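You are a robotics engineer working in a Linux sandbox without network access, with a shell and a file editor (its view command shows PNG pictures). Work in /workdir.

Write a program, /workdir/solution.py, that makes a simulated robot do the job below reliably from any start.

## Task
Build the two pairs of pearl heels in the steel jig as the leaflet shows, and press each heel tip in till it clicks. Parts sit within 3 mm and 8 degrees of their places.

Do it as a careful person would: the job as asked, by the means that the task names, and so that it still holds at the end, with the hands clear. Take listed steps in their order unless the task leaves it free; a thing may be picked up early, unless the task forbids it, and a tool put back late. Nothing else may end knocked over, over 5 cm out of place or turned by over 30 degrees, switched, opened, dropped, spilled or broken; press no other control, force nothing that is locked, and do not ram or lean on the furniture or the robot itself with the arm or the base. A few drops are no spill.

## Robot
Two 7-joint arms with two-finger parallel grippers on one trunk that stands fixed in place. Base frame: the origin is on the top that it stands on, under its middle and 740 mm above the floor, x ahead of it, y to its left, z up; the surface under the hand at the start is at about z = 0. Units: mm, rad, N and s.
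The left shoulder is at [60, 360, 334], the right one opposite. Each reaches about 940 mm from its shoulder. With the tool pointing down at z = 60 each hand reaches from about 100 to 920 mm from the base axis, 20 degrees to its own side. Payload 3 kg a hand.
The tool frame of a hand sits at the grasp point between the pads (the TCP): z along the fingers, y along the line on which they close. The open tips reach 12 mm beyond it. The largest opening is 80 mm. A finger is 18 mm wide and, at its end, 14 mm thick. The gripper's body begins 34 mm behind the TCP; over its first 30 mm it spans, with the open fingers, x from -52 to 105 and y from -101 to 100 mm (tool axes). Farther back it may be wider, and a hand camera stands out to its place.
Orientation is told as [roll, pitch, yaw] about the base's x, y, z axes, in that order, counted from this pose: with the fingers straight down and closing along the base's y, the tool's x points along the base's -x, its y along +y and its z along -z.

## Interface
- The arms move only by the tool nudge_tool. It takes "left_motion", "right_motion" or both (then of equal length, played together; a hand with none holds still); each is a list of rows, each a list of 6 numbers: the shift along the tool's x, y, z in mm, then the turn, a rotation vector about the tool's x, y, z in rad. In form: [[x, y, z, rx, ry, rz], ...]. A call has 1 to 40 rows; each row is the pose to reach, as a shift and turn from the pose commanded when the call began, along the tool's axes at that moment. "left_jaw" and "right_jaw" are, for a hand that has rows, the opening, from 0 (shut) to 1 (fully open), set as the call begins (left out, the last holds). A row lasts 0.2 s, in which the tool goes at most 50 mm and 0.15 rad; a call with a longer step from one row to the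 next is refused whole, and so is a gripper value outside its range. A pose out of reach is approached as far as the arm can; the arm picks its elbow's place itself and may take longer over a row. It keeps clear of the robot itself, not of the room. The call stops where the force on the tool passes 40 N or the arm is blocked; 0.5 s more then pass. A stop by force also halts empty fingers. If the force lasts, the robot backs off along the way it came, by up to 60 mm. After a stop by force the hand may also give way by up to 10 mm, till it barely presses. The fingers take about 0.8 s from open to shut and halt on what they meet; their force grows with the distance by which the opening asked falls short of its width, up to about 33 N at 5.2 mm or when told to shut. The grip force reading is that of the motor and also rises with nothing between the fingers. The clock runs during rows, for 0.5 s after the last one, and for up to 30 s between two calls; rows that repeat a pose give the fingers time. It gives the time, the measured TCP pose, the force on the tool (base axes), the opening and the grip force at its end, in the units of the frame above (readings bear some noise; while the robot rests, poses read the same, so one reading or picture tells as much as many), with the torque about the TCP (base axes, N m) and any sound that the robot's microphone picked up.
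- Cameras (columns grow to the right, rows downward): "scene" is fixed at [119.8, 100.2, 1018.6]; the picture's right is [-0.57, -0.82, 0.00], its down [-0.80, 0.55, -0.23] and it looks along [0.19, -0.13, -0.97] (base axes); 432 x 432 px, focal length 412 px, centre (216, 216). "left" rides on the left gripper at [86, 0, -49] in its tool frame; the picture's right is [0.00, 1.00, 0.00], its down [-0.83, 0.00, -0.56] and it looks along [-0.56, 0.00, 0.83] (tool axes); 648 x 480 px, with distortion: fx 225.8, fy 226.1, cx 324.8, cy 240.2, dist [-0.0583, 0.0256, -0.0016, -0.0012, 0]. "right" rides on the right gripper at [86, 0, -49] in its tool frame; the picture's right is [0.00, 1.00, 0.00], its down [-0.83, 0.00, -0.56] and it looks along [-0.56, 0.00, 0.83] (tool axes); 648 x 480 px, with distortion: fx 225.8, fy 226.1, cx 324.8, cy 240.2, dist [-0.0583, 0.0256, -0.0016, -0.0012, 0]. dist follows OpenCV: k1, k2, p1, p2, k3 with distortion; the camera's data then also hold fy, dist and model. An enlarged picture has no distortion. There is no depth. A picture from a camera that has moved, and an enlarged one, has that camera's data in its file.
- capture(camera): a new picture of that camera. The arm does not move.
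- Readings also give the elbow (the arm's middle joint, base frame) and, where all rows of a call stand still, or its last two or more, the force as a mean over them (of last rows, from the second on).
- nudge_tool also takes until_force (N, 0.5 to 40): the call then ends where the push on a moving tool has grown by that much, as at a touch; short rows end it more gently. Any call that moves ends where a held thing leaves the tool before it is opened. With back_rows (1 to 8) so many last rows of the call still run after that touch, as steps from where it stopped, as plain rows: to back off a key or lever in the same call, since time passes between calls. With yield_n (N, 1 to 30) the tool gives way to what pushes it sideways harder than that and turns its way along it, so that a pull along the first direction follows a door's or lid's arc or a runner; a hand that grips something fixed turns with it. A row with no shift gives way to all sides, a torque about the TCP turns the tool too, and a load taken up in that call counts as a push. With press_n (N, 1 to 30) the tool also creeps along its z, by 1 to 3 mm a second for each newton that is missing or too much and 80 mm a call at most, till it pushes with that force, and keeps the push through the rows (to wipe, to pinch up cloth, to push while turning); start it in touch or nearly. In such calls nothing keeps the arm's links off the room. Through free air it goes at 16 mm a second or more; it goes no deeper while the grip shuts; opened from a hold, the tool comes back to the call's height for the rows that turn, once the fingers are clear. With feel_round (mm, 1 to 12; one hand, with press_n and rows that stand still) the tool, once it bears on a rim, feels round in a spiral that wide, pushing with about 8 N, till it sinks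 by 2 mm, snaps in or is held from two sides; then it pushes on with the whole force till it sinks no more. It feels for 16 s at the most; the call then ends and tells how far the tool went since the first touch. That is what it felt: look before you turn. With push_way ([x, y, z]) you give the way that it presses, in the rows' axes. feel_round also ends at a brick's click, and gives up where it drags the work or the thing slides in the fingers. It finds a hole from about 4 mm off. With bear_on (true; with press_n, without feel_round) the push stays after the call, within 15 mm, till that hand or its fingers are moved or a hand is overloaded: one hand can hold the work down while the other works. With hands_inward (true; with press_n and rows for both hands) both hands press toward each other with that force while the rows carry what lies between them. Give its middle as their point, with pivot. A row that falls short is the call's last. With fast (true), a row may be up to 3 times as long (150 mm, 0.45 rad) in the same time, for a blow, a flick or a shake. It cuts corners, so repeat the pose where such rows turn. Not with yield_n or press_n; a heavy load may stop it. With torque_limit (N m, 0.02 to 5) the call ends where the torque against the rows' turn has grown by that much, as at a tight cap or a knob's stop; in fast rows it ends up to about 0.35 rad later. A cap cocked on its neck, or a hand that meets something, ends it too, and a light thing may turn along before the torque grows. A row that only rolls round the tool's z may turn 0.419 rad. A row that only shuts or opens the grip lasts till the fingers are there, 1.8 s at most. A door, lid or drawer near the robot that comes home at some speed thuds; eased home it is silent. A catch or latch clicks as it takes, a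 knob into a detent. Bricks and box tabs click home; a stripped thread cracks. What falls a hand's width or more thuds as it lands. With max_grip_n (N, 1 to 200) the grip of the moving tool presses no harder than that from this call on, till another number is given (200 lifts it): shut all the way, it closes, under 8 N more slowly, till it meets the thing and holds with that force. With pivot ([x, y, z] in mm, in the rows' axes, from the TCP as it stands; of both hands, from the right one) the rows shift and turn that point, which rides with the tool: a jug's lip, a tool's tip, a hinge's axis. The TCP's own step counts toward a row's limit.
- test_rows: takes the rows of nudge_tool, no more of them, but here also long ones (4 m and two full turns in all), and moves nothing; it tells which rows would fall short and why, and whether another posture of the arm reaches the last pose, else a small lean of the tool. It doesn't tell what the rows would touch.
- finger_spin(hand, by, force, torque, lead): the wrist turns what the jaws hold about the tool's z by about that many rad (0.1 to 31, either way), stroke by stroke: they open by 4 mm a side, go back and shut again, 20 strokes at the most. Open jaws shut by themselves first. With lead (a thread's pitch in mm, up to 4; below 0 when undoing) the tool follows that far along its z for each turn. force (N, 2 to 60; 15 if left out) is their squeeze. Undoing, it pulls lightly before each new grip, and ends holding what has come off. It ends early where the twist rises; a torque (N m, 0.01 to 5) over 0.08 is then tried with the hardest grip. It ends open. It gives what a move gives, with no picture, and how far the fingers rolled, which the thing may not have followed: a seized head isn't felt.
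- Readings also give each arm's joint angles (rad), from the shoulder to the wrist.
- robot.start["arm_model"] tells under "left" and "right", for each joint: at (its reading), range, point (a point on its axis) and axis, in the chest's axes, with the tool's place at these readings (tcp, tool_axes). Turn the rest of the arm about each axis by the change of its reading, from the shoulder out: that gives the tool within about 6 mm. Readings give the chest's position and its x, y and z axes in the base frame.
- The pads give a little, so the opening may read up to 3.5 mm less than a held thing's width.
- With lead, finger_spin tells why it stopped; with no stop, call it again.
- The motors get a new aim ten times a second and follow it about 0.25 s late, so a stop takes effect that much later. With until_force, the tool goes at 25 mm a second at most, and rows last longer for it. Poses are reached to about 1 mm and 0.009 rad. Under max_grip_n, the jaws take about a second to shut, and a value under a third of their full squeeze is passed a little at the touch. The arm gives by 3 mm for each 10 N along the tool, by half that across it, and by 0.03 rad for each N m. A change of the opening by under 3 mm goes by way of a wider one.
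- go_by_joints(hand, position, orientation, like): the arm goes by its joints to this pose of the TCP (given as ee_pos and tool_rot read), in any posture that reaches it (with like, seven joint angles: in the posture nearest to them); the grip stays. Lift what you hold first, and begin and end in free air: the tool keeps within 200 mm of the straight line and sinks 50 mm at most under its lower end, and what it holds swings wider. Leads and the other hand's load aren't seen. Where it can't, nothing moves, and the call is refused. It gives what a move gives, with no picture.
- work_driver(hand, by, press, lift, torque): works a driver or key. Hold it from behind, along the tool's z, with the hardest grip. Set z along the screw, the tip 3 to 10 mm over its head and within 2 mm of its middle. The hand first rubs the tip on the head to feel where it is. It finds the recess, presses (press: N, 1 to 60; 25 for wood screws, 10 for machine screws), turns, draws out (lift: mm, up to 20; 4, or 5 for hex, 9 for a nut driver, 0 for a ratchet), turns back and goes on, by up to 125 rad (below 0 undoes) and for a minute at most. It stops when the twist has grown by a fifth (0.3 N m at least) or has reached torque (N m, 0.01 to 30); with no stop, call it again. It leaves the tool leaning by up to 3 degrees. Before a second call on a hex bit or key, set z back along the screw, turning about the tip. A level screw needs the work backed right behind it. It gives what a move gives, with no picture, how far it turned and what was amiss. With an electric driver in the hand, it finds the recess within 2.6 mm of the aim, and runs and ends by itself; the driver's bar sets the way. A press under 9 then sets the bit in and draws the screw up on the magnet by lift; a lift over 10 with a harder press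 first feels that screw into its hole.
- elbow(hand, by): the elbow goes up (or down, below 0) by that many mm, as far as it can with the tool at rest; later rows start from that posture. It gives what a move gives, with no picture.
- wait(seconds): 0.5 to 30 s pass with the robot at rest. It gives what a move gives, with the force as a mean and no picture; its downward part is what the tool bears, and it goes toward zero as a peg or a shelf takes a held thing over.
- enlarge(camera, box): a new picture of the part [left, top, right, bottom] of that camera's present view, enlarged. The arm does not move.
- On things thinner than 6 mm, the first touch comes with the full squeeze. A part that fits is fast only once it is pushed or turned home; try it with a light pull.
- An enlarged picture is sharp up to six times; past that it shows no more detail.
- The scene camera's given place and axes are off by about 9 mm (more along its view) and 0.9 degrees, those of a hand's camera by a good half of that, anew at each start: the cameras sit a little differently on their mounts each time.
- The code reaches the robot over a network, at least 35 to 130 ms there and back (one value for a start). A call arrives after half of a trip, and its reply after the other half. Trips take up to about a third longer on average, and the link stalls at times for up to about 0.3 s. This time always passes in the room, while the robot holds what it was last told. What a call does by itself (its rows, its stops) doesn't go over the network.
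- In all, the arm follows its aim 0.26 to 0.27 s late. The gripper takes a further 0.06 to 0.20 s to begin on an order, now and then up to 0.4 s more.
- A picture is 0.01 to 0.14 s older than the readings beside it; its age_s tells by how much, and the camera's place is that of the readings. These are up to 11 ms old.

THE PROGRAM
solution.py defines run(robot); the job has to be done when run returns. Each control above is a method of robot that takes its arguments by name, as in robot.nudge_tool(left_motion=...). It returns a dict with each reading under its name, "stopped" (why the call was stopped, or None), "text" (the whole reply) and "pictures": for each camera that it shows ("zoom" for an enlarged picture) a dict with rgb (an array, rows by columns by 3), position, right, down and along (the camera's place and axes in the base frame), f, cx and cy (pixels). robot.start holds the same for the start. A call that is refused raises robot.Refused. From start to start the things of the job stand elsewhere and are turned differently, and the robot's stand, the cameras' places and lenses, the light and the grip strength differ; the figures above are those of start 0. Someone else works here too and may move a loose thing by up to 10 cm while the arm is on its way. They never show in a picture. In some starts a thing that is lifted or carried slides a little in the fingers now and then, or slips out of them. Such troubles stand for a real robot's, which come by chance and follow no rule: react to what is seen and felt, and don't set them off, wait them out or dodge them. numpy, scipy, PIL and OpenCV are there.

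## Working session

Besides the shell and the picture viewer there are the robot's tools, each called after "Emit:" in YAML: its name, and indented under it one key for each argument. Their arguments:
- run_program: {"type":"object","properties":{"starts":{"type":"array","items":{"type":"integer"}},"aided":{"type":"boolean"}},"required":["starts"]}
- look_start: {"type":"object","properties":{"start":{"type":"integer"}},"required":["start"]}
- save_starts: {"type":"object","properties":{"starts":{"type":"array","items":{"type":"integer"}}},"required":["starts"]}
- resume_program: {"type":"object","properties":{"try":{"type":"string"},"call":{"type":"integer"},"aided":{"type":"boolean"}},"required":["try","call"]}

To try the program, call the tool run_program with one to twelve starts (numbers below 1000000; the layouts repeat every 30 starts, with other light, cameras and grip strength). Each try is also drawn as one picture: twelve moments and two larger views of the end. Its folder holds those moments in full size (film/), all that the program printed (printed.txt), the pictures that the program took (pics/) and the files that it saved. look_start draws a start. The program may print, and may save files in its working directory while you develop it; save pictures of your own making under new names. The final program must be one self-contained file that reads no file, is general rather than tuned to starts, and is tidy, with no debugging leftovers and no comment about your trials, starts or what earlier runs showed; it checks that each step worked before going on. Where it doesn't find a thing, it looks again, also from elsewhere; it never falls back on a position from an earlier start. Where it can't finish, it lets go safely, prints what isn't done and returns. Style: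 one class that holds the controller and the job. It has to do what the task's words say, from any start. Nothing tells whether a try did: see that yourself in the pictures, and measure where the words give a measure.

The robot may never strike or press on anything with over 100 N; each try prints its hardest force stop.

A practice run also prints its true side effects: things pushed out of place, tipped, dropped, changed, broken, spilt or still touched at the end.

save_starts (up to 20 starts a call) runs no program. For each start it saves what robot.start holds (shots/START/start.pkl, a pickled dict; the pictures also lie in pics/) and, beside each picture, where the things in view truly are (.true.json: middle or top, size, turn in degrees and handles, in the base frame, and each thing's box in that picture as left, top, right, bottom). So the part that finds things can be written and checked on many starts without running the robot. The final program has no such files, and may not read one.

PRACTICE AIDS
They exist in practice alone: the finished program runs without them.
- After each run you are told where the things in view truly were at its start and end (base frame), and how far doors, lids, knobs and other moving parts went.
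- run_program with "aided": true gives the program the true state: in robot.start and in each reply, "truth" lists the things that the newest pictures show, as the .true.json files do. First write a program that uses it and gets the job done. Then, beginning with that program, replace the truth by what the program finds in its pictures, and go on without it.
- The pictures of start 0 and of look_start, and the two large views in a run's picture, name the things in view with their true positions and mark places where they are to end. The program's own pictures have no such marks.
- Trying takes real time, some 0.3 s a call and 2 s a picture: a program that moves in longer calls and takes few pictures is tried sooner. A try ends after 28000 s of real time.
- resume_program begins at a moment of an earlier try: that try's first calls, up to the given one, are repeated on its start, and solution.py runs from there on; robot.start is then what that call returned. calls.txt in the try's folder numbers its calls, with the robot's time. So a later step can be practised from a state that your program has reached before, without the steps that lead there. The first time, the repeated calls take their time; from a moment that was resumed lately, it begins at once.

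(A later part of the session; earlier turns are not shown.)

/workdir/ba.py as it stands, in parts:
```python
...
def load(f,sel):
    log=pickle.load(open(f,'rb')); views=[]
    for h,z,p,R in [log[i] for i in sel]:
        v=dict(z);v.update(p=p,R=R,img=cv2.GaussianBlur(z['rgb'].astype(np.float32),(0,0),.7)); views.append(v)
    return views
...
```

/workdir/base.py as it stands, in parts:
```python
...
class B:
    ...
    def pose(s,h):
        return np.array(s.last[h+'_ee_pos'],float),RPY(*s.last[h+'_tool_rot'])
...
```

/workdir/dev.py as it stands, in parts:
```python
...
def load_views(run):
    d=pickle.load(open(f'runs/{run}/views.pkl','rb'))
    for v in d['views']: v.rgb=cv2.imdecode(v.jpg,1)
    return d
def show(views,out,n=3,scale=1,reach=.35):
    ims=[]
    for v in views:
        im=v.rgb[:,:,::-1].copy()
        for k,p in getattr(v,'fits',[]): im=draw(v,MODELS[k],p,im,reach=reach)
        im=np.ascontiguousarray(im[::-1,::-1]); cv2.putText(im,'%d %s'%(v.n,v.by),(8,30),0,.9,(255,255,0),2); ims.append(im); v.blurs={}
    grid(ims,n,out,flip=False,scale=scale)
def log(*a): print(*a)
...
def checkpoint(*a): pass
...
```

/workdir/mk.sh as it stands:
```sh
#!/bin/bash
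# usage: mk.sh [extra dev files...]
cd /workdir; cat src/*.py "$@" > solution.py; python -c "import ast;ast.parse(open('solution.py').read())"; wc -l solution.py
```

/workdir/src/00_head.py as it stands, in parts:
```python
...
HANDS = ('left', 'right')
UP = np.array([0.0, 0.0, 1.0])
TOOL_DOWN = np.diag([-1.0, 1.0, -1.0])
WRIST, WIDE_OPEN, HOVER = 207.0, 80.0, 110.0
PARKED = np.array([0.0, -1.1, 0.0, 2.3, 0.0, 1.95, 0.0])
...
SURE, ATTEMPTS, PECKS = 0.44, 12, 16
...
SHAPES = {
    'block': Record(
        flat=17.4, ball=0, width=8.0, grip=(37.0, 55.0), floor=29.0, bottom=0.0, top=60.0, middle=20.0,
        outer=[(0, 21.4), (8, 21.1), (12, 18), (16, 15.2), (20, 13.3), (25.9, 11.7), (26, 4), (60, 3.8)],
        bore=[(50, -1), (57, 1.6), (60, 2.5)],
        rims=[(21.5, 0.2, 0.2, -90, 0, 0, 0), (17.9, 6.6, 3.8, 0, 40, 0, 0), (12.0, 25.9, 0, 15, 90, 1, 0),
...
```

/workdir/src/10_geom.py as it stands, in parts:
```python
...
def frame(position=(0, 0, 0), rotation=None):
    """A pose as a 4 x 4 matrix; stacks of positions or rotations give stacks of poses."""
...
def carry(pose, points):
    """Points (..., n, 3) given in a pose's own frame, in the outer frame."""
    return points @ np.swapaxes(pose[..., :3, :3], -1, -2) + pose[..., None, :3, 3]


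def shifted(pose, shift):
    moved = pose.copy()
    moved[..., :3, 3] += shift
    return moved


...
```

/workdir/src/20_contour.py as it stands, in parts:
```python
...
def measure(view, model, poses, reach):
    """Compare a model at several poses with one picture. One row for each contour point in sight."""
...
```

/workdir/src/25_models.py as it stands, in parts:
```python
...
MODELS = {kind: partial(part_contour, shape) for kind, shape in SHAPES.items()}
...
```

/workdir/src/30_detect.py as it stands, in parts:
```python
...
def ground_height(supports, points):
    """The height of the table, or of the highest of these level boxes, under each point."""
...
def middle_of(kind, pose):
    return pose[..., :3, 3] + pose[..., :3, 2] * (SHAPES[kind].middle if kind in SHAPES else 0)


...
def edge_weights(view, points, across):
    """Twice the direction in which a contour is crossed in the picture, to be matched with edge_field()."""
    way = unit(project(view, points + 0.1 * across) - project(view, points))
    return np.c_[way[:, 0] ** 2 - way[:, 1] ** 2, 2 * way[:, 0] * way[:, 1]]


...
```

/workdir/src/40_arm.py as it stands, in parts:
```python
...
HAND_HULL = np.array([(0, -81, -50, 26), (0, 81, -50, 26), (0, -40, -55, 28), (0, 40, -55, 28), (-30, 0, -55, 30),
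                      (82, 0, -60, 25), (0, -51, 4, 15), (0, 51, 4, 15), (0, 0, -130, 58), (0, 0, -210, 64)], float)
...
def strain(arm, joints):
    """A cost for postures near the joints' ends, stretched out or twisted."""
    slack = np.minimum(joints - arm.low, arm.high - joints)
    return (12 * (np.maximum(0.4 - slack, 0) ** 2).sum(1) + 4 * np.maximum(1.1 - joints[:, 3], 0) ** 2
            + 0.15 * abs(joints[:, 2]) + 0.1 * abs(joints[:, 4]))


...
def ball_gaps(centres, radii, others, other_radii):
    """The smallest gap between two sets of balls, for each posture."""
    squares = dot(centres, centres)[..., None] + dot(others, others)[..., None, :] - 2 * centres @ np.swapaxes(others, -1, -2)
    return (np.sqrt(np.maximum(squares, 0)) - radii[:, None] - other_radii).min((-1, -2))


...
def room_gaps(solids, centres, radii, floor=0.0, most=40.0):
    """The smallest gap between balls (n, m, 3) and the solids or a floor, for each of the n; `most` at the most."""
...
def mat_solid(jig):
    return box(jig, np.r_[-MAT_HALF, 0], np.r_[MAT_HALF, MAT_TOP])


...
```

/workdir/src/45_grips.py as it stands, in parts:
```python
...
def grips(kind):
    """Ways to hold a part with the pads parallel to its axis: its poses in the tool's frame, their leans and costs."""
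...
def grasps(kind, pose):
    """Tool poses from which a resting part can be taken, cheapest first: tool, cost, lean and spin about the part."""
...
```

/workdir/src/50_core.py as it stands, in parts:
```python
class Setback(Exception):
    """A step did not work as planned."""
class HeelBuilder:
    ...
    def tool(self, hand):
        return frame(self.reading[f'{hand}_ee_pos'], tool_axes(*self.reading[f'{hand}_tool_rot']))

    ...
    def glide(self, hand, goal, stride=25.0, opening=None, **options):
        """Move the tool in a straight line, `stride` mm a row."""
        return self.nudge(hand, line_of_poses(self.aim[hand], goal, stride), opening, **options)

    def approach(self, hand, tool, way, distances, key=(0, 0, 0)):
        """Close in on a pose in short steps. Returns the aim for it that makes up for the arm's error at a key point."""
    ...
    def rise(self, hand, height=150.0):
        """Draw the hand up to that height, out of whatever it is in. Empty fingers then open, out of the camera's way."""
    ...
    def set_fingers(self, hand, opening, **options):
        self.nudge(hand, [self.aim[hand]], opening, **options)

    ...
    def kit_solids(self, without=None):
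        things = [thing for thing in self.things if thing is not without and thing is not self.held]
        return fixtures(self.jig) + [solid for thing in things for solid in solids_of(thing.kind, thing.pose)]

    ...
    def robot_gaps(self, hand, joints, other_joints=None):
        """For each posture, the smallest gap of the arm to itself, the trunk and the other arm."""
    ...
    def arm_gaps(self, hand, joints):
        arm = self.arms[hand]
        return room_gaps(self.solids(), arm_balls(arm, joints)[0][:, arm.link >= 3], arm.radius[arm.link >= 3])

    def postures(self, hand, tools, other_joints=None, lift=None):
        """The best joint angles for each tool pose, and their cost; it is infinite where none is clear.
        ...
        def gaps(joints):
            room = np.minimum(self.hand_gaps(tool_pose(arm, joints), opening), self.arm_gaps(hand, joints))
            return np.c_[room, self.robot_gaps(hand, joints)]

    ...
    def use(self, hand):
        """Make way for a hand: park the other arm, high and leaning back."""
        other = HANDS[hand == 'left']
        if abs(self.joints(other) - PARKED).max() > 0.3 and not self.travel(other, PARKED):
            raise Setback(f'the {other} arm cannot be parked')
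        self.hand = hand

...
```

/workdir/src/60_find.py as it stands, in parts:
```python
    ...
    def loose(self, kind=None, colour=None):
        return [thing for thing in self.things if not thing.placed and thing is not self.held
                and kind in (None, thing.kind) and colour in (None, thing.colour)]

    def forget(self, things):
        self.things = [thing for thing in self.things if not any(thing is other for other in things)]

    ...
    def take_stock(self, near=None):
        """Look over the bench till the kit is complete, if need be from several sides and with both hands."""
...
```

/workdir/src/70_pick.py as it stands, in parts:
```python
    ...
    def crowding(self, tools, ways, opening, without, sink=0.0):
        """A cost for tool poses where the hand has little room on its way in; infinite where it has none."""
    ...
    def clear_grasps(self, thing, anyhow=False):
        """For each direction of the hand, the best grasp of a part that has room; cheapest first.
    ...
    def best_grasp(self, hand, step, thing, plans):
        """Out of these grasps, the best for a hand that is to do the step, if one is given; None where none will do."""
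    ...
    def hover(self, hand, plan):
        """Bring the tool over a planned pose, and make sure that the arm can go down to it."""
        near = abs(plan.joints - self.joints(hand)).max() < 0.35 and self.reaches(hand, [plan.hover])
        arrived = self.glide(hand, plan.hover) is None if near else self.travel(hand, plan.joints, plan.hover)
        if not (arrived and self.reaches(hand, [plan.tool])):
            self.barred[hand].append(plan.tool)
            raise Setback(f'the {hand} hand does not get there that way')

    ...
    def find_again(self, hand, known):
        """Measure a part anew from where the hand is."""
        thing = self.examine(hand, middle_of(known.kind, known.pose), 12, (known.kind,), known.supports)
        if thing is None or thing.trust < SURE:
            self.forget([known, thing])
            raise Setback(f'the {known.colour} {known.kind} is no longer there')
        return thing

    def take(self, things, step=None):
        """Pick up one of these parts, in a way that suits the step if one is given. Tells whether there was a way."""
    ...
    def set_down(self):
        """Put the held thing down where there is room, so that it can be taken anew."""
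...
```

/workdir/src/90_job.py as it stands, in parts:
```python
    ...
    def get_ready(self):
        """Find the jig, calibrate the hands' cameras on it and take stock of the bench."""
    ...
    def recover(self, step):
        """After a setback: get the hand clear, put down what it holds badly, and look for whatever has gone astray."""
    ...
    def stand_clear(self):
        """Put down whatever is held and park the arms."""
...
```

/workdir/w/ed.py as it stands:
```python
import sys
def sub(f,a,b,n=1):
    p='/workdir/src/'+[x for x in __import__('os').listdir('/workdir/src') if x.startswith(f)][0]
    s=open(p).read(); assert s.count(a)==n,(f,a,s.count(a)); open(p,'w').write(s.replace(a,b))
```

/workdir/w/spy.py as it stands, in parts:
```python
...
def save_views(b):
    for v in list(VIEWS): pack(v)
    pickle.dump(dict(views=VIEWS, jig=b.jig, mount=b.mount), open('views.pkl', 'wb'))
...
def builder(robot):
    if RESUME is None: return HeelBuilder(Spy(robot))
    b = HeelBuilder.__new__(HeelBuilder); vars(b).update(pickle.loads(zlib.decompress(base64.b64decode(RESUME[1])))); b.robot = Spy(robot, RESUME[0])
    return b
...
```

```bash
cd /workdir && cat > w/p.py <<'E'
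from ed import sub
sub('45', '''def grips(kind):
    """Ways to hold a part with the pads parallel to its axis: its poses in the tool's frame, their leans and costs."""
    shape = SHAPES[kind]
    lean, x, z = (one.ravel() for one in np.meshgrid(np.radians(np.arange(-180, 180, 15)), (-6, -3, 0, 3, 6), (0, 3, 6, 7.5, 9, 10.5)))
''', '''def grips(kind, many):
    """Ways to hold a part with the pads parallel to its axis: its poses in the tool's frame, their leans and costs."""
    shape = SHAPES[kind]
    leans, xs = np.radians(np.arange(-180, 180, 5 if many else 15)), [-6, -3, 0, 3, 6] + [-7.5, 7.5] * many
    lean, x, z = (one.ravel() for one in np.meshgrid(leans, xs, (0, 3, 6, 7.5, 9, 10.5)))
''')
sub('45', '''def grasps(kind, pose):
    """Tool poses from which a resting part can be taken, cheapest first: tool, cost, lean and spin about the part."""
    poses, leans, costs = grips(kind)
''', '''def grasps(kind, pose, columns):
    """Tool poses from which a resting part can be taken, cheapest first: tool, cost, lean and spin about the part.

    columns: the balls of the arms' feet. Near them few grasps have room, so more are tried.
    """
    poses, leans, costs = grips(kind, bool(np.linalg.norm(columns[:, :2] - pose[:2, 3], axis=1).min() < 180))
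''')
sub('45', """    costs = costs[index] + 0.5 * tilt + 1.2 * tilt ** 2 + 2 * bank
""", """    gaps = hull_gaps(tools, columns)
    costs = costs[index] + 0.5 * tilt + 1.2 * tilt ** 2 + 2 * bank + 0.15 * np.maximum(20 - gaps, 0)
""")
sub('45', "if tilt[k] < 1.1 and bank[k] < 0.45]", "if tilt[k] < 1.1 and bank[k] < 0.45 and gaps[k] > LEAST_GAP]")
sub('40', '''def box(pose, low, high):''', '''def hull_gaps(tools, balls):
    """The smallest gap between the hand and some balls, for each tool pose."""
    return ball_gaps(carry(tools, HAND_HULL[:, :3]), HAND_HULL[:, 3], balls[:, :3], balls[:, 3])


def box(pose, low, high):''')
sub('50', """        self.aim = {hand: self.tool(hand) for hand in HANDS}
""", """        self.columns = np.vstack([np.c_[arm.centre, arm.radius][arm.link == 0] for arm in self.arms.values()])
        self.aim = {hand: self.tool(hand) for hand in HANDS}
""")
sub('50', "solved & (gaps > 3)", "solved & (gaps > LEAST_GAP)")
sub('50', "self.arm_gaps(hand, joints) - 10)", "self.arm_gaps(hand, joints) - 15)")
sub('00', "SURE, ATTEMPTS, PECKS = 0.44, 12, 16", "SURE, ATTEMPTS, PECKS, LEAST_GAP = 0.44, 12, 16, -4.0")
sub('70', """        waiting, best = grasps(thing.kind, frame(thing.pose[:3, 3]) if anyhow and thing.kind == 'pearl' else thing.pose), {}
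""", """        pose = frame(thing.pose[:3, 3]) if anyhow and thing.kind == 'pearl' else thing.pose
        waiting, best = grasps(thing.kind, pose, self.columns), {}
""")
E
cd w && python p.py && cd .. && cat >> dev.py <<'E'
_state2=state
def state(run,n=None):
    b=_state2(run,n); b.columns=np.vstack([np.c_[arm.centre, arm.radius][arm.link == 0] for arm in b.arms.values()])
    for t in b.things: t.turn_known=True
    return b
E
export OMP_NUM_THREADS=1 OPENBLAS_NUM_THREADS=1; cat > w/a.py <<'E'
from dev import *
import time
for run in ('019_start3','019_start4','019_start6','019_start12','019_start16','017_start2','017_start7','017_start8'):
    b=state(run); step=[s for s in b.steps if not s.done][0]
    if '16' in run: step=b.steps[5]; b.steps[0].thing=b.steps[0].thing; step.colour='silver'
    b.things=[x for x in b.things if x.trust>SURE]
    th=b.loose(step.kind,None if '16' in run else step.colour); print(run,step.kind,step.colour)
    b.held=None
    for t in th:
        t0=time.time();cl=b.clear_grasps(t); print(' ',t.pose[:3,3],t.pose[:3,2],len(cl),'%.1fs'%(time.time()-t0))
        for h in HANDS:
            for st in (step,None):
                t0=time.time(); p=b.best_grasp(h,st,t,cl)
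                if p: 
                    j=b.postures(h,p.tool[None],PARKED)[0]
                    print('    ',h,st is not None,'cost %.2f'%p.cost,p.tool[:3,2],'gap',b.robot_gaps(h,np.vstack([p.joints,j]),PARKED),'strain',strain(b.arms[h],np.vstack([p.joints,j])),'%.1fs'%(time.time()-t0))
                    break
E
./py w/a.py
```

```text
019_start3 ring silver
  [ 184.47 -323.81   12.73] [-0. -0.  1.] 1 0.4s
     left True cost 15.37 [-0.45 -0.22 -0.87] gap [16.29 -2.02] strain [0.08 0.09] 0.2s
  [522.85  60.87  12.76] [0.98 0.   0.19] 5 0.1s
     left False cost 5.14 [ 0.44  0.   -0.9 ] gap [154.55 111.2 ] strain [0.15 0.19] 0.1s
     right False cost 4.50 [ 0.19  0.   -0.98] gap [134.57 137.86] strain [0.03 0.03] 0.1s
019_start4 ring gold
  [173.59 263.53   9.  ] [-0.49 -0.02  0.87] 25 0.5s
     left True cost 9.78 [-0.56  0.44 -0.7 ] gap [32.91 20.28] strain [1.06 0.76] 0.6s
     right True cost 9.74 [-0.56  0.44 -0.7 ] gap [32.91 20.28] strain [0.18 0.15] 0.4s
019_start6 ring silver
  [  80.82 -494.97    4.2 ] [-0.09 -0.01  1.  ] 10 0.2s
     right True cost 12.34 [-0.42  0.67 -0.61] gap [11.19  9.99] strain [1.05 0.53] 0.6s
019_start12 ring gold
  [ 192.21 -308.42   12.71] [-0.  0.  1.] 36 0.3s
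     left True cost 8.74 [-0.49 -0.08 -0.87] gap [26.07 11.56] strain [0.08 0.08] 0.4s
     right True cost 9.41 [-0.76 -0.12 -0.64] gap [28.42 14.94] strain [1.08 0.64] 0.4s
019_start16 ring silver
  [ 193.45 -433.22   12.78] [0. 0. 1.] 0 0.4s
  [ 405.16 -302.47   12.79] [-0.  0.  1.] 19 0.2s
     left True cost 3.26 [ 0. -0. -1.] gap [66.76 67.27] strain [0. 0.] 0.2s
     right True cost 4.02 [ 0. -0. -1.] gap [127.85 141.94] strain [0.74 0.36] 0.7s
  [250.04 181.57  12.83] [-0.  0.  1.] 112 0.3s
     left True cost 5.33 [-0.36  0.35 -0.87] gap [129.72  93.81] strain [0.33 0.2 ] 1.4s
     right True cost 3.39 [ 0. -0. -1.] gap [63.86 39.86] strain [0. 0.] 0.8s
  [ 181.71 -321.68   12.79] [0. 0. 1.] 3 0.3s
     left True cost 14.33 [-0.77 -0.01 -0.64] gap [11.44  1.13] strain [0.11 0.1 ] 0.5s
     right True cost 14.97 [-0.77 -0.01 -0.64] gap [11.44  1.12] strain [1.59 0.88] 0.4s
017_start2 ring gold
  [ 202.39 -416.56   12.7 ] [-0.  0.  1.] 68 0.4s
     left True cost 9.43 [-0.08 -0.02 -1.  ] gap [19.97  8.64] strain [0.2  0.38] 0.5s
     right True cost 7.27 [-0.77 -0.01 -0.64] gap [29.71 26.16] strain [0.95 0.54] 0.6s
017_start7 ring gold
  [173.96 245.97   9.46] [-0.5  -0.01  0.87] 33 0.6s
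     left True cost 8.70 [-0.62  0.23 -0.75] gap [32.1  25.66] strain [1.32 0.95] 0.6s
     right True cost 6.95 [-0.18  0.35 -0.92] gap [34.43 23.66] strain [0.12 0.09] 0.5s
017_start8 tip black
  [ 192.35 -318.98   26.39] [-0.  0.  1.] 62 1.7s
     left True cost 8.37 [-0.43 -0.26 -0.87] gap [27.09 11.58] strain [0.08 0.09] 0.8s
     right True cost 7.15 [-0.82 -0.02 -0.57] gap [24.15 20.22] strain [0.83 0.45] 1.1s
```

```bash
cd /workdir && python - <<'E'
import json,glob
T={}
for f in glob.glob('shots/3/pics/*.true.json'):
    for t in json.load(open(f))['things']: T[tuple(t['centre'])]=t
for c,t in T.items(): print(t['name'],c,t['tilt'],end='; ')
E
cat > w/p.py <<'E'
from ed import sub
sub('45', '''def way_up(tools):''', '''def rakings(kind, middle, ground):
    """Poses of the open hand from which a finger can push a part along the ground, and the ways that it goes."""
    yaw, pitch, side, face = (one.ravel() for one in np.meshgrid(
        np.arange(24) * np.pi / 12, (-0.85, -0.5, 0, 0.5), (1, -1), (WIDE_OPEN / 2 + 14, -WIDE_OPEN / 2)))
    axes = Rotation.from_euler('yz', np.c_[pitch, yaw]).as_matrix() @ TOOL_DOWN
    ways, touch = axes[:, :, 1] * side[:, None], np.c_[-7 * np.sign(pitch), side * face, np.full(len(yaw), 12)]
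    places = middle - ways * (radius_of(kind) + 5) - np.einsum('nij,nj->ni', axes, touch)
    places[:, 2] = ground + 2 + 9 * abs(np.sin(pitch)) + 12 * np.cos(pitch)
    return frame(places, axes), ways


def way_up(tools):''')
sub('45', '''def grips(kind, many):''', '''def radius_of(kind):
    return max(radius for _, radius in SHAPES[kind].outer)


def grips(kind, many):''')
sub('00', "WRIST, WIDE_OPEN, HOVER = 207.0, 80.0, 110.0", "WRIST, WIDE_OPEN, HOVER, RAKE = 207.0, 80.0, 110.0, 48.0")
sub('70', '''    def shift_part(self, things):''', '''    def best_raking(self, hand, thing):
        """The best way for a hand to push a part to where it has more room."""
        middle, mat = middle_of(thing.kind, thing.pose), [mat_solid(self.jig)]
        ground = ground_height(mat, middle[None])[0]
        tools, ways = rakings(thing.kind, middle, ground)
        ends, track = shifted(tools, ways * RAKE), middle + ways[:, None] * np.linspace(RAKE / 3, RAKE, 3)[:, None]
        gaps = [room_gaps(self.kit_solids(thing), track[:, k:], np.zeros(3 - k), -100, 60) - radius_of(thing.kind) for k in (0, 2)]
        room = np.minimum(gaps[1] + 10, np.linalg.norm(track[:, 2:, :2] - self.columns[:, :2], axis=2).min(1) - 125)
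        costs = np.where((gaps[0] > 0) & (ground_height(mat, track[:, 2]) == ground), np.maximum(35 - room, 0) / 3, np.inf)
        costs += self.crowding(tools, UP, WIDE_OPEN, None) + self.crowding(ends, UP, WIDE_OPEN, thing)
        joints, clear = np.zeros((len(tools), 7)), np.isfinite(costs)
        if clear.any():
            joints[clear], effort = self.postures(hand, tools[clear], PARKED, UP * HOVER)
            costs[clear] += np.maximum(effort, self.postures(hand, ends[clear], PARKED, UP * HOVER)[1])
        k = costs.argmin()
        return Record(hand=hand, thing=thing, tool=tools[k], hover=shifted(tools[k], UP * HOVER), way=ways[k], joints=joints[k],
                      cost=costs[k])

    def rake(self, things):
        """Push one of these parts out of its corner with a finger."""
        plan = min((self.best_raking(hand, thing) for hand in self.mat for thing in things), key=lambda plan: plan.cost)
        log('rake', plan.cost, plan.hand, plan.way, plan.tool[:3, 2], plan.thing.pose[:3, 3])
        if not np.isfinite(plan.cost):
            raise Setback(f'there is no way to take the {things[0].colour} {things[0].kind}')
        hand = plan.hand
        self.use(hand)
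        self.hover(hand, plan)
        self.set_fingers(hand, WIDE_OPEN)
        self.find_again(hand, plan.thing)
        if not self.glide(hand, shifted(plan.tool, UP * 30), 5, until_force=8):
            aim = self.approach(hand, plan.tool, UP, (14, 7, 0))
            self.glide(hand, shifted(aim, plan.way * RAKE), 4, until_force=8)
            self.glide(hand, shifted(self.aim[hand], -plan.way * 6), 3, until_force=8)
        self.rise(hand)
        self.forget([thing for thing in self.loose(plan.thing.kind) if np.linalg.norm((thing.pose - plan.thing.pose)[:3, 3]) < 17])
        self.take_stock(plan.thing.pose[:3, 3])

    def shift_part(self, things):''')
sub('70', """        if not self.take(things) and not self.take(neighbours):
            raise Setback(f'there is no way to take the {things[0].colour} {things[0].kind}')
        self.set_down()
""", """        if self.take(things) or self.take(neighbours):
            self.set_down()
        else:
            self.rake(things)
""")
E
cd w && python p.py && cd .. ; export OMP_NUM_THREADS=1 OPENBLAS_NUM_THREADS=1; cat > w/a.py <<'E'
from dev import *
import time
for run in ('019_start3','019_start4','019_start6','019_start12','019_start16','017_start2','017_start7','017_start8'):
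    b=state(run); print(run)
    b.things=[x for x in b.things if x.trust>SURE]; b.held=None
    for t in b.loose():
        if np.linalg.norm(b.columns[:,:2]-t.pose[:2,3],axis=1).min()>155: continue
        print(' ',t.kind,t.pose[:3,3],t.pose[:3,2])
        for h in HANDS:
            t0=time.time(); p=b.best_raking(h,t)
            print('    ',h,'cost %.2f'%p.cost,p.way,p.tool[:3,2],p.tool[:3,3],'gap',hull_gaps(np.array([p.tool,shifted(p.tool,p.way*RAKE)]),b.columns),'%.1fs'%(time.time()-t0))
E
./py w/a.py
```

```text
keeper plate (466.0, -296.0, 25.0) 0; pink heel block (290.0, 91.0, 39.0) 0; gold crystal ring (246.0, -660.0, 13.0) 0; white pearl (421.0, 17.0, 22.0) 0; pink heel block (287.0, -483.0, 39.0) 0; gold crystal ring (193.0, 5.0, 13.0) 0; white pearl (367.0, -486.0, 22.0) 0; silver heel block (45.0, -553.0, 30.0) 0; silver crystal ring (376.0, -78.0, 13.0) 0; grey pearl (363.0, -686.0, 22.0) 0; silver heel block (408.0, 117.0, 39.0) 0; silver crystal ring (184.0, -323.0, 13.0) 0; heel tip (358.0, -24.0, 21.0) 0; heel tip (455.0, -111.0, 21.0) 0; heel tip (446.0, -481.0, 21.0) 0; heel tip (193.0, -514.0, 21.0) 0; 019_start3
  ring [ 184.47 -323.81   12.73] [-0. -0.  1.]
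     left cost 15.23 [ 0.26 -0.97  0.  ] [-0.46 -0.12 -0.88] [ 165.59 -254.85   25.86] gap [16.43 -0.04] 0.5s
     right cost inf [0. 1. 0.] [ 0.75  0.   -0.66] [ 180.08 -395.31   25.7 ] gap [-115.1  -129.49] 0.6s
019_start4
  ring [135.01 443.41   3.75] [0. 0. 1.]
     left cost inf [0. 1. 0.] [ 0.75  0.   -0.66] [130.61 371.91  16.68] gap [-129.42  -93.8 ] 0.5s
     right cost inf [0. 1. 0.] [ 0.75  0.   -0.66] [130.61 371.91  16.68] gap [-129.42  -93.8 ] 0.3s
  ring [173.59 263.53   9.  ] [-0.49 -0.02  0.87]
     left cost inf [0. 1. 0.] [ 0.75  0.   -0.66] [169.19 192.03  16.68] gap [-12.79 -43.33] 0.6s
     right cost 3.39 [-0. -1. -0.] [-0.48  0.   -0.88] [173.2  241.03  16.85] gap [11.67 37.39] 0.6s
019_start6
  ring [  80.82 -494.97    4.2 ] [-0.09 -0.01  1.  ]
     left cost inf [0. 1. 0.] [ 0.75  0.   -0.66] [  76.43 -566.47   16.68] gap [  0.23 -46.71] 0.3s
     right cost inf [0. 1. 0.] [ 0.75  0.   -0.66] [  76.43 -566.47   16.68] gap [  0.23 -46.71] 0.7s
019_start12
  ring [ 192.21 -308.42   12.71] [-0.  0.  1.]
     left cost 4.29 [ 0.71 -0.71  0.  ] [-0.34 -0.34 -0.88] [ 207.84 -324.61   25.85] gap [17.71 34.32] 0.7s
     right cost inf [0. 1. 0.] [ 0.75  0.   -0.66] [ 187.81 -379.92   25.69] gap [-120.36 -115.7 ] 0.9s
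019_start16
  ring [ 193.45 -433.22   12.78] [0. 0. 1.]
     left cost inf [0. 1. 0.] [ 0.75  0.   -0.66] [ 189.05 -504.72   25.67] gap [-12.57 -57.02] 0.4s
     right cost inf [0. 1. 0.] [ 0.75  0.   -0.66] [ 189.05 -504.72   25.67] gap [-12.57 -57.02] 0.4s
  ring [ 181.71 -321.68   12.79] [0. 0. 1.]
     left cost inf [0. 1. 0.] [ 0.75  0.   -0.66] [ 177.32 -393.18   25.67] gap [-118.11 -130.45] 0.5s
     right cost inf [0. 1. 0.] [ 0.75  0.   -0.66] [ 177.32 -393.18   25.67] gap [-118.11 -130.45] 0.7s
017_start2
  ring [ 202.39 -416.56   12.7 ] [-0.  0.  1.]
     left cost inf [0. 1. 0.] [ 0.75  0.   -0.66] [ 197.99 -488.06   25.68] gap [-24.76 -68.89] 0.7s
     right cost inf [0. 1. 0.] [ 0.75  0.   -0.66] [ 197.99 -488.06   25.68] gap [-24.76 -68.89] 0.9s
017_start7
  tip [ 143.01 -243.57   17.31] [-0.  0.  1.]
     left cost 8.99 [0. 1. 0.] [-0.48  0.   -0.88] [ 142.62 -217.27   16.85] gap [-0.63 28.56] 0.5s
     right cost inf [0. 1. 0.] [ 0.75  0.   -0.66] [ 138.61 -311.27   16.68] gap [-107.11  -80.45] 0.7s
  pearl [ 178.24 -289.14   17.39] [-0.05 -0.    1.  ]
     left cost inf [0. 1. 0.] [ 0.75  0.   -0.66] [ 173.84 -363.04   16.68] gap [-142.01 -111.67] 0.3s
     right cost inf [0. 1. 0.] [ 0.75  0.   -0.66] [ 173.84 -363.04   16.68] gap [-142.01 -111.67] 0.2s
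  tip [206.58 376.79  26.36] [-0.  0.  1.]
     left cost inf [0. 1. 0.] [ 0.75  0.   -0.66] [202.18 309.09  25.69] gap [ -90.46 -116.03] 1.1s
     right cost 5.08 [ 0.71  0.71 -0.  ] [-0.34  0.34 -0.88] [224.9  395.66  25.85] gap [ 4.74 32.48] 0.8s
017_start8
  tip [ 192.35 -318.98   26.39] [-0.  0.  1.]
     left cost 5.12 [ 0.87 -0.5  -0.  ] [-0.24 -0.42 -0.88] [ 214.93 -332.46   25.85] gap [ 5.67 26.75] 0.8s
     right cost inf [0. 1. 0.] [ 0.75  0.   -0.66] [ 187.95 -386.68   25.69] gap [-116.48 -119.53] 0.9s
```

```bash
cd /workdir && sed -i 's/(-0.85, -0.5, 0, 0.5), (1, -1)/(-0.95, -0.85, -0.7, -0.4, 0, 0.3, 0.4, 0.5), (1, -1)/' src/45_grips.py; export OMP_NUM_THREADS=1 OPENBLAS_NUM_THREADS=1; ./py w/a.py | grep -v inf; cat > w/b.py <<'E'
from dev import *
d=load_views('019_start3')
V=[v for v in d['views'] if v.by=='examine' and np.linalg.norm(v.point[:2]-(523,61))<35]
b=state('019_start3')
for t in b.loose():
    if np.linalg.norm(t.pose[:2,3]-(523,61))<10:
        print(t.trust,t.share,t.merit)
        for v in V: v.fits=[('ring',t.pose)]
show(V[:4],'v/a.png',2,.8)
E
./py w/b.py
```

```text
019_start3
  ring [ 184.47 -323.81   12.73] [-0. -0.  1.]
     left cost 10.08 [ 0.  1. -0.] [-0.39  0.   -0.92] [ 182.7  -301.31   25.57] gap [-1.46 18.25] 1.1s
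019_start4
  ring [135.01 443.41   3.75] [0. 0. 1.]
  ring [173.59 263.53   9.  ] [-0.49 -0.02  0.87]
     right cost 3.29 [-0. -1.  0.] [-0.39  0.   -0.92] [171.81 241.03  16.56] gap [12.36 32.15] 0.8s
019_start6
  ring [  80.82 -494.97    4.2 ] [-0.09 -0.01  1.  ]
019_start12
  ring [ 192.21 -308.42   12.71] [-0.  0.  1.]
     left cost 3.52 [ 0.71 -0.71  0.  ] [-0.28 -0.28 -0.92] [ 206.86 -325.59   25.56] gap [13.67 28.47] 1.2s
019_start16
  ring [ 193.45 -433.22   12.78] [0. 0. 1.]
  ring [ 181.71 -321.68   12.79] [0. 0. 1.]
     left cost 7.68 [ 0.26  0.97 -0.  ] [-0.38  0.1  -0.92] [ 185.82 -299.49   25.55] gap [-0.78 11.99] 1.0s
017_start2
  ring [ 202.39 -416.56   12.7 ] [-0.  0.  1.]
017_start7
  tip [ 143.01 -243.57   17.31] [-0.  0.  1.]
     left cost 2.39 [-0.5   0.87 -0.  ] [-0.34 -0.19 -0.92] [ 128.32 -221.68   16.56] gap [17.97 32.13] 0.9s
  pearl [ 178.24 -289.14   17.39] [-0.05 -0.    1.  ]
  tip [206.58 376.79  26.36] [-0.  0.  1.]
     right cost 2.13 [ 0.5  -0.87  0.  ] [-0.34 -0.19 -0.92] [218.19 353.12  25.56] gap [21.2  35.22] 1.5s
017_start8
  tip [ 192.35 -318.98   26.39] [-0.  0.  1.]
     left cost 4.90 [ 0.  1. -0.] [-0.39  0.   -0.92] [ 190.57 -292.68   25.56] gap [ 9.5  27.59] 1.3s
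0.47283392996053875 0.47260008101466516 18.626194214809583
```

View /workdir/v/a.png

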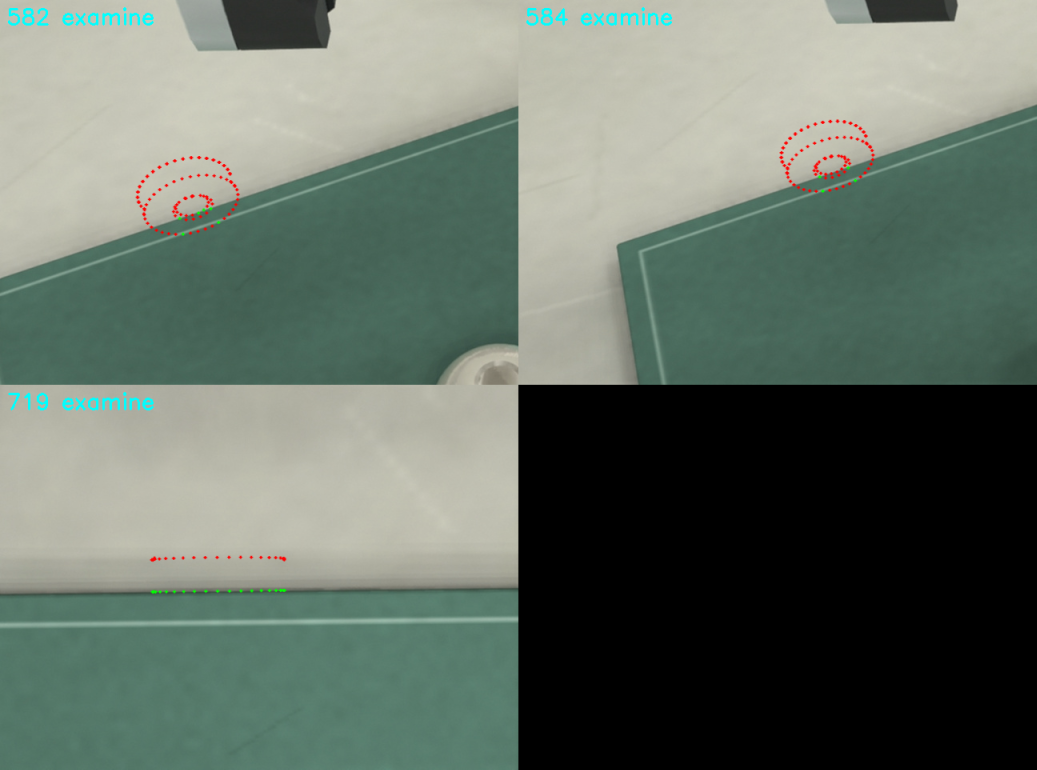

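```bash
cd /workdir && cat > w/p.py <<'E'
from ed import sub
sub('30', '''def believable(view, found, solids):''', '''def straightness(view, found):
    """How far the edges under a fitted contour all run one way: 0 for a circle, 1 for a line."""
    edges = measure(view, MODELS[found.kind], found.pose[None], 0.4)
    weights = edges.length * edges.clarity
    return np.linalg.norm(weights @ edge_weights(view, edges.points, edges.across)) / max(weights.sum(), 1e-6)


def believable(view, found, solids):''')
sub('30', """            and np.mean(colours[:, 1] > 0.155) < 0.25 + 2 * max(found.trust - SURE, 0)
""", """            and np.mean(colours[:, 1] > 0.155) < 0.25 + 2 * max(found.trust - SURE, 0) and straightness(view, found) < 0.8
""")
E
cd w && python p.py && cd .. ; export OMP_NUM_THREADS=1 OPENBLAS_NUM_THREADS=1; cat > w/b.py <<'E'
from dev import *
S={}
for run in ('019_start3','019_start5','019_start11','019_start15','019_start12'):
    d=load_views(run)
    for v in d['views']:
        if v.by in('take','examine') and getattr(v,'fits',None):
            k,p=v.fits[0]; S.setdefault(k,[]).append(straightness(v,Record(kind=k,pose=p))); v.blurs={}
for k in S: print(k,np.sort(S[k])[::-1][:8])
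d=load_views('019_start3'); v=[v for v in d['views'] if v.n==719][0]
print([straightness(v,t) for t in state('019_start3').loose() if np.linalg.norm(t.pose[:2,3]-(523,61))<10])
d=load_views('019_start16'); t=state('019_start16').loose('block','pink')[0]
print([round(straightness(v,t),2) for v in d['views'] if v.n in(186,191,193,201,205)])
E
./py w/b.py
cat > w/e6.py <<'E'

def run(robot):
    b = builder(robot)
    try:
        b.get_ready()
        for t in b.things: log(t.kind, t.colour, t.pose[:3, 3], t.pose[:3, 2], '%.2f' % t.trust)
        tight = lambda: [t for t in b.loose() if t.kind in ('ring', 'tip', 'pearl') and t.trust > SURE and np.linalg.norm(b.columns[:, :2] - t.pose[:2, 3], axis=1).min() < 150]
        setback = None
        for _ in range(8):
            try:
                if setback: b.recover(b.steps[5])
                setback = None
                if b.held: b.set_down()
                if not tight(): break
                t = min(tight(), key=lambda t: np.linalg.norm(b.columns[:, :2] - t.pose[:2, 3], axis=1).min())
                log('TIGHT', t.kind, t.pose[:3, 3])
                if RAKE_FIRST and _ == 0: b.rake([t])
                else: b.shift_part([t])
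                checkpoint(b, 'shifted')
            except (Setback, b.robot.Refused) as e:
                setback = e; log('SETBACK', e)
        b.stand_clear()
    except Exception:
        log(traceback.format_exc()); print(traceback.format_exc()[-300:])
    checkpoint(b, 'end'); save_views(b)
RAKE_FIRST = False
E
./mk.sh w/spy.py w/e6.py
```

```text
block [0.43 0.36 0.33 0.32 0.32 0.31 0.31 0.3 ]
ring [0.24 0.22 0.15 0.12 0.11 0.11 0.11 0.11]
pearl [0.34 0.26 0.25 0.24 0.24 0.21 0.18 0.17]
tip [0.47 0.42 0.34 0.25 0.22 0.16 0.14 0.13]
[np.float64(0.9899930010613994)]
[np.float64(0.25), np.float64(0.22), np.float64(0.22), np.float64(0.09), np.float64(0.19)]
2194 solution.py
```

Emit:
run_program:
  starts: [3,16,4]

```text
start 3: the program ran to its end; ended at 189 s after 96 calls; force stops 0; side effects: none; picture: runs/021_start3/film.png
truly, at the start (base frame, mm): keeper plate middle [466.0, -296.0, 25.0], turned -90.0 degrees; pink heel block middle [290.0, 91.0, 39.0], turned 128.0 degrees; gold crystal ring middle [246.0, -660.0, 13.0], turned 47.0 degrees; white pearl middle [421.0, 17.0, 22.0], turned 104.0 degrees; pink heel block middle [287.0, -483.0, 39.0], turned -52.0 degrees; gold crystal ring middle [193.0, 5.0, 13.0], turned 159.0 degrees; white pearl middle [367.0, -486.0, 22.0], turned 109.0 degrees; silver heel block middle [45.0, -553.0, 30.0], turned -107.0 degrees; silver crystal ring middle [376.0, -78.0, 13.0], turned -56.0 degrees; grey pearl middle [363.0, -686.0, 22.0], turned -176.0 degrees; silver heel block middle [408.0, 117.0, 39.0], turned -135.0 degrees; silver crystal ring middle [184.0, -323.0, 13.0], turned 165.0 degrees; heel tip middle [358.0, -24.0, 21.0], turned 85.0 degrees; heel tip middle [455.0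, -111.0, 21.0], turned -126.0 degrees; heel tip middle [446.0, -481.0, 21.0], turned -111.0 degrees; heel tip middle [193.0, -514.0, 21.0], turned 106.0 degrees
truly, at the end (base frame, mm): keeper plate middle [466.0, -296.0, 25.0], turned -90.0 degrees; pink heel block middle [290.0, 91.0, 39.0], turned 128.0 degrees; gold crystal ring middle [246.0, -660.0, 13.0], turned 47.0 degrees; white pearl middle [421.0, 17.0, 22.0], turned 104.0 degrees; pink heel block middle [287.0, -483.0, 39.0], turned -52.0 degrees; gold crystal ring middle [193.0, 5.0, 13.0], turned 159.0 degrees; white pearl middle [367.0, -486.0, 22.0], turned 109.0 degrees; silver heel block middle [45.0, -553.0, 30.0], turned -107.0 degrees; silver crystal ring middle [376.0, -78.0, 13.0], turned -56.0 degrees; grey pearl middle [363.0, -686.0, 22.0], turned -176.0 degrees; silver heel block middle [408.0, 117.0, 39.0], turned -135.0 degrees; silver crystal ring middle [184.0, -323.0, 13.0], turned 165.0 degrees; heel tip middle [358.0, -24.0, 21.0], turned 85.0 degrees; heel tip middle [455.0, -111.0, 21.0], turned -126.0 degrees; heel tip middle [446.0, -481.0, 21.0], turned -111.0 degrees; heel tip middle [193.0, -514.0, 21.0], turned 106.0 degrees

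start 16: the program ran to its end; ended at 196 s after 103 calls; force stops 0; side effects: none; picture: runs/021_start16/film.png
truly, at the start (base frame, mm): keeper plate middle [466.0, -196.0, 25.0], turned -90.0 degrees; pink heel block middle [361.0, 122.0, 39.0], turned 111.0 degrees; gold crystal ring middle [182.0, -322.0, 13.0], turned 176.0 degrees; white pearl middle [460.0, 104.0, 22.0], turned 23.0 degrees; pink heel block middle [168.0, -490.0, 36.0], turned 171.0 degrees; gold crystal ring middle [250.0, 180.0, 13.0], turned 104.0 degrees; white pearl middle [431.0, -385.0, 22.0], turned 152.0 degrees; silver heel block middle [241.0, -507.0, 39.0], turned -19.0 degrees; silver crystal ring middle [405.0, -303.0, 13.0], turned 173.0 degrees; grey pearl middle [329.0, -510.0, 22.0], turned -138.0 degrees; silver heel block middle [409.0, 208.0, 39.0], turned -111.0 degrees; silver crystal ring middle [193.0, -434.0, 13.0], turned 116.0 degrees; grey pearl middle [192.0, 118.0, 22.0], turned -18.0 degrees; heel tip middle [162.0, 76.0, 12.0], turned 49.0 degrees; heel tip middle [232.0, -37.0, 21.0], turned -109.0 degrees; heel tip middle [240.0, 78.0, 21.0], turned -13.0 degrees
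truly, at the end (base frame, mm): keeper plate middle [466.0, -196.0, 25.0], turned -90.0 degrees; pink heel block middle [361.0, 122.0, 39.0], turned 111.0 degrees; gold crystal ring middle [431.0, -536.0, 13.0], turned 148.0 degrees; white pearl middle [460.0, 104.0, 22.0], turned 23.0 degrees; pink heel block middle [168.0, -490.0, 36.0], turned 171.0 degrees; gold crystal ring middle [250.0, 180.0, 13.0], turned 104.0 degrees; white pearl middle [431.0, -385.0, 22.0], turned 152.0 degrees; silver heel block middle [241.0, -507.0, 39.0], turned -19.0 degrees; silver crystal ring middle [405.0, -303.0, 13.0], turned 173.0 degrees; grey pearl middle [329.0, -510.0, 22.0], turned -138.0 degrees; silver heel block middle [409.0, 208.0, 39.0], turned -111.0 degrees; silver crystal ring middle [193.0, -434.0, 13.0], turned 116.0 degrees; grey pearl middle [192.0, 118.0, 22.0], turned -18.0 degrees; heel tip middle [162.0, 76.0, 12.0], turned 49.0 degrees; heel tip middle [232.0, -37.0, 21.0], turned -109.0 degrees; heel tip middle [240.0, 78.0, 21.0], turned -13.0 degrees

start 4: the program ran to its end; ended at 157 s after 76 calls; force stops 0; side effects: none; picture: runs/021_start4/film.png
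truly, at the start (base frame, mm): keeper plate middle [466.0, 104.0, 25.0], turned -90.0 degrees; pink heel block middle [189.0, 345.0, 39.0], turned -115.0 degrees; gold crystal ring middle [261.0, -145.0, 13.0], turned -113.0 degrees; white pearl middle [484.0, 365.0, 22.0], turned 120.0 degrees; pink heel block middle [146.0, -113.0, 30.0], turned -7.0 degrees; gold crystal ring middle [174.0, 264.0, 10.0], turned -104.0 degrees; white pearl middle [319.0, -66.0, 22.0], turned -102.0 degrees; silver heel block middle [434.0, -110.0, 39.0], turned 67.0 degrees; grey pearl middle [491.0, -195.0, 22.0], turned -159.0 degrees; silver heel block middle [364.0, 485.0, 39.0], turned 149.0 degrees; silver crystal ring middle [257.0, -215.0, 13.0], turned 0.0 degrees; grey pearl middle [292.0, 462.0, 22.0], turned -139.0 degrees; heel tip middle [208.0, 225.0, 21.0], turned 61.0 degrees; heel tip middle [238.0, 442.0, 21.0], turned -131.0 degrees; heel tip middle [151.0, 102.0, 12.0], turned -160.0 degrees; heel tip middle [208.0, -185.0, 21.0], turned -53.0 degrees
truly, at the end (base frame, mm): keeper plate middle [466.0, 104.0, 25.0], turned -90.0 degrees; pink heel block middle [189.0, 345.0, 39.0], turned -115.0 degrees; gold crystal ring middle [261.0, -145.0, 13.0], turned -113.0 degrees; white pearl middle [484.0, 365.0, 22.0], turned 120.0 degrees; pink heel block middle [146.0, -113.0, 30.0], turned -7.0 degrees; gold crystal ring middle [174.0, 264.0, 10.0], turned -104.0 degrees; white pearl middle [319.0, -66.0, 22.0], turned -102.0 degrees; silver heel block middle [434.0, -110.0, 39.0], turned 67.0 degrees; grey pearl middle [491.0, -195.0, 22.0], turned -159.0 degrees; silver heel block middle [364.0, 485.0, 39.0], turned 149.0 degrees; silver crystal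 ring middle [257.0, -215.0, 13.0], turned 0.0 degrees; grey pearl middle [292.0, 462.0, 22.0], turned -139.0 degrees; heel tip middle [208.0, 225.0, 21.0], turned 61.0 degrees; heel tip middle [238.0, 442.0, 21.0], turned -131.0 degrees; heel tip middle [151.0, 102.0, 12.0], turned -160.0 degrees; heel tip middle [208.0, -185.0, 21.0], turned -53.0 degrees
```

```bash
cd /workdir; for s in 3 16 4; do echo "== $s"; sed -n '/CHECKPOINT.*ready/,$p' runs/021_start$s/log.txt | grep -v -E "^(block|ring|pearl|tip|keeper) " | cut -c1-260 | head -50; done; grep -E "^(ring)" runs/021_start4/log.txt | head -5
```

```text
== 3
== 16
== 4
ring gold [ 260.4  -144.32   12.85] [0. 0. 1.] 0.76
ring silver [ 256.37 -214.45   12.78] [ 0. -0.  1.] 0.69
ring silver [134.82 443.21   3.73] [0. 0. 1.] 0.46
ring gold [175.14 264.03   9.09] [-0.52  0.03  0.85] 0.65
```

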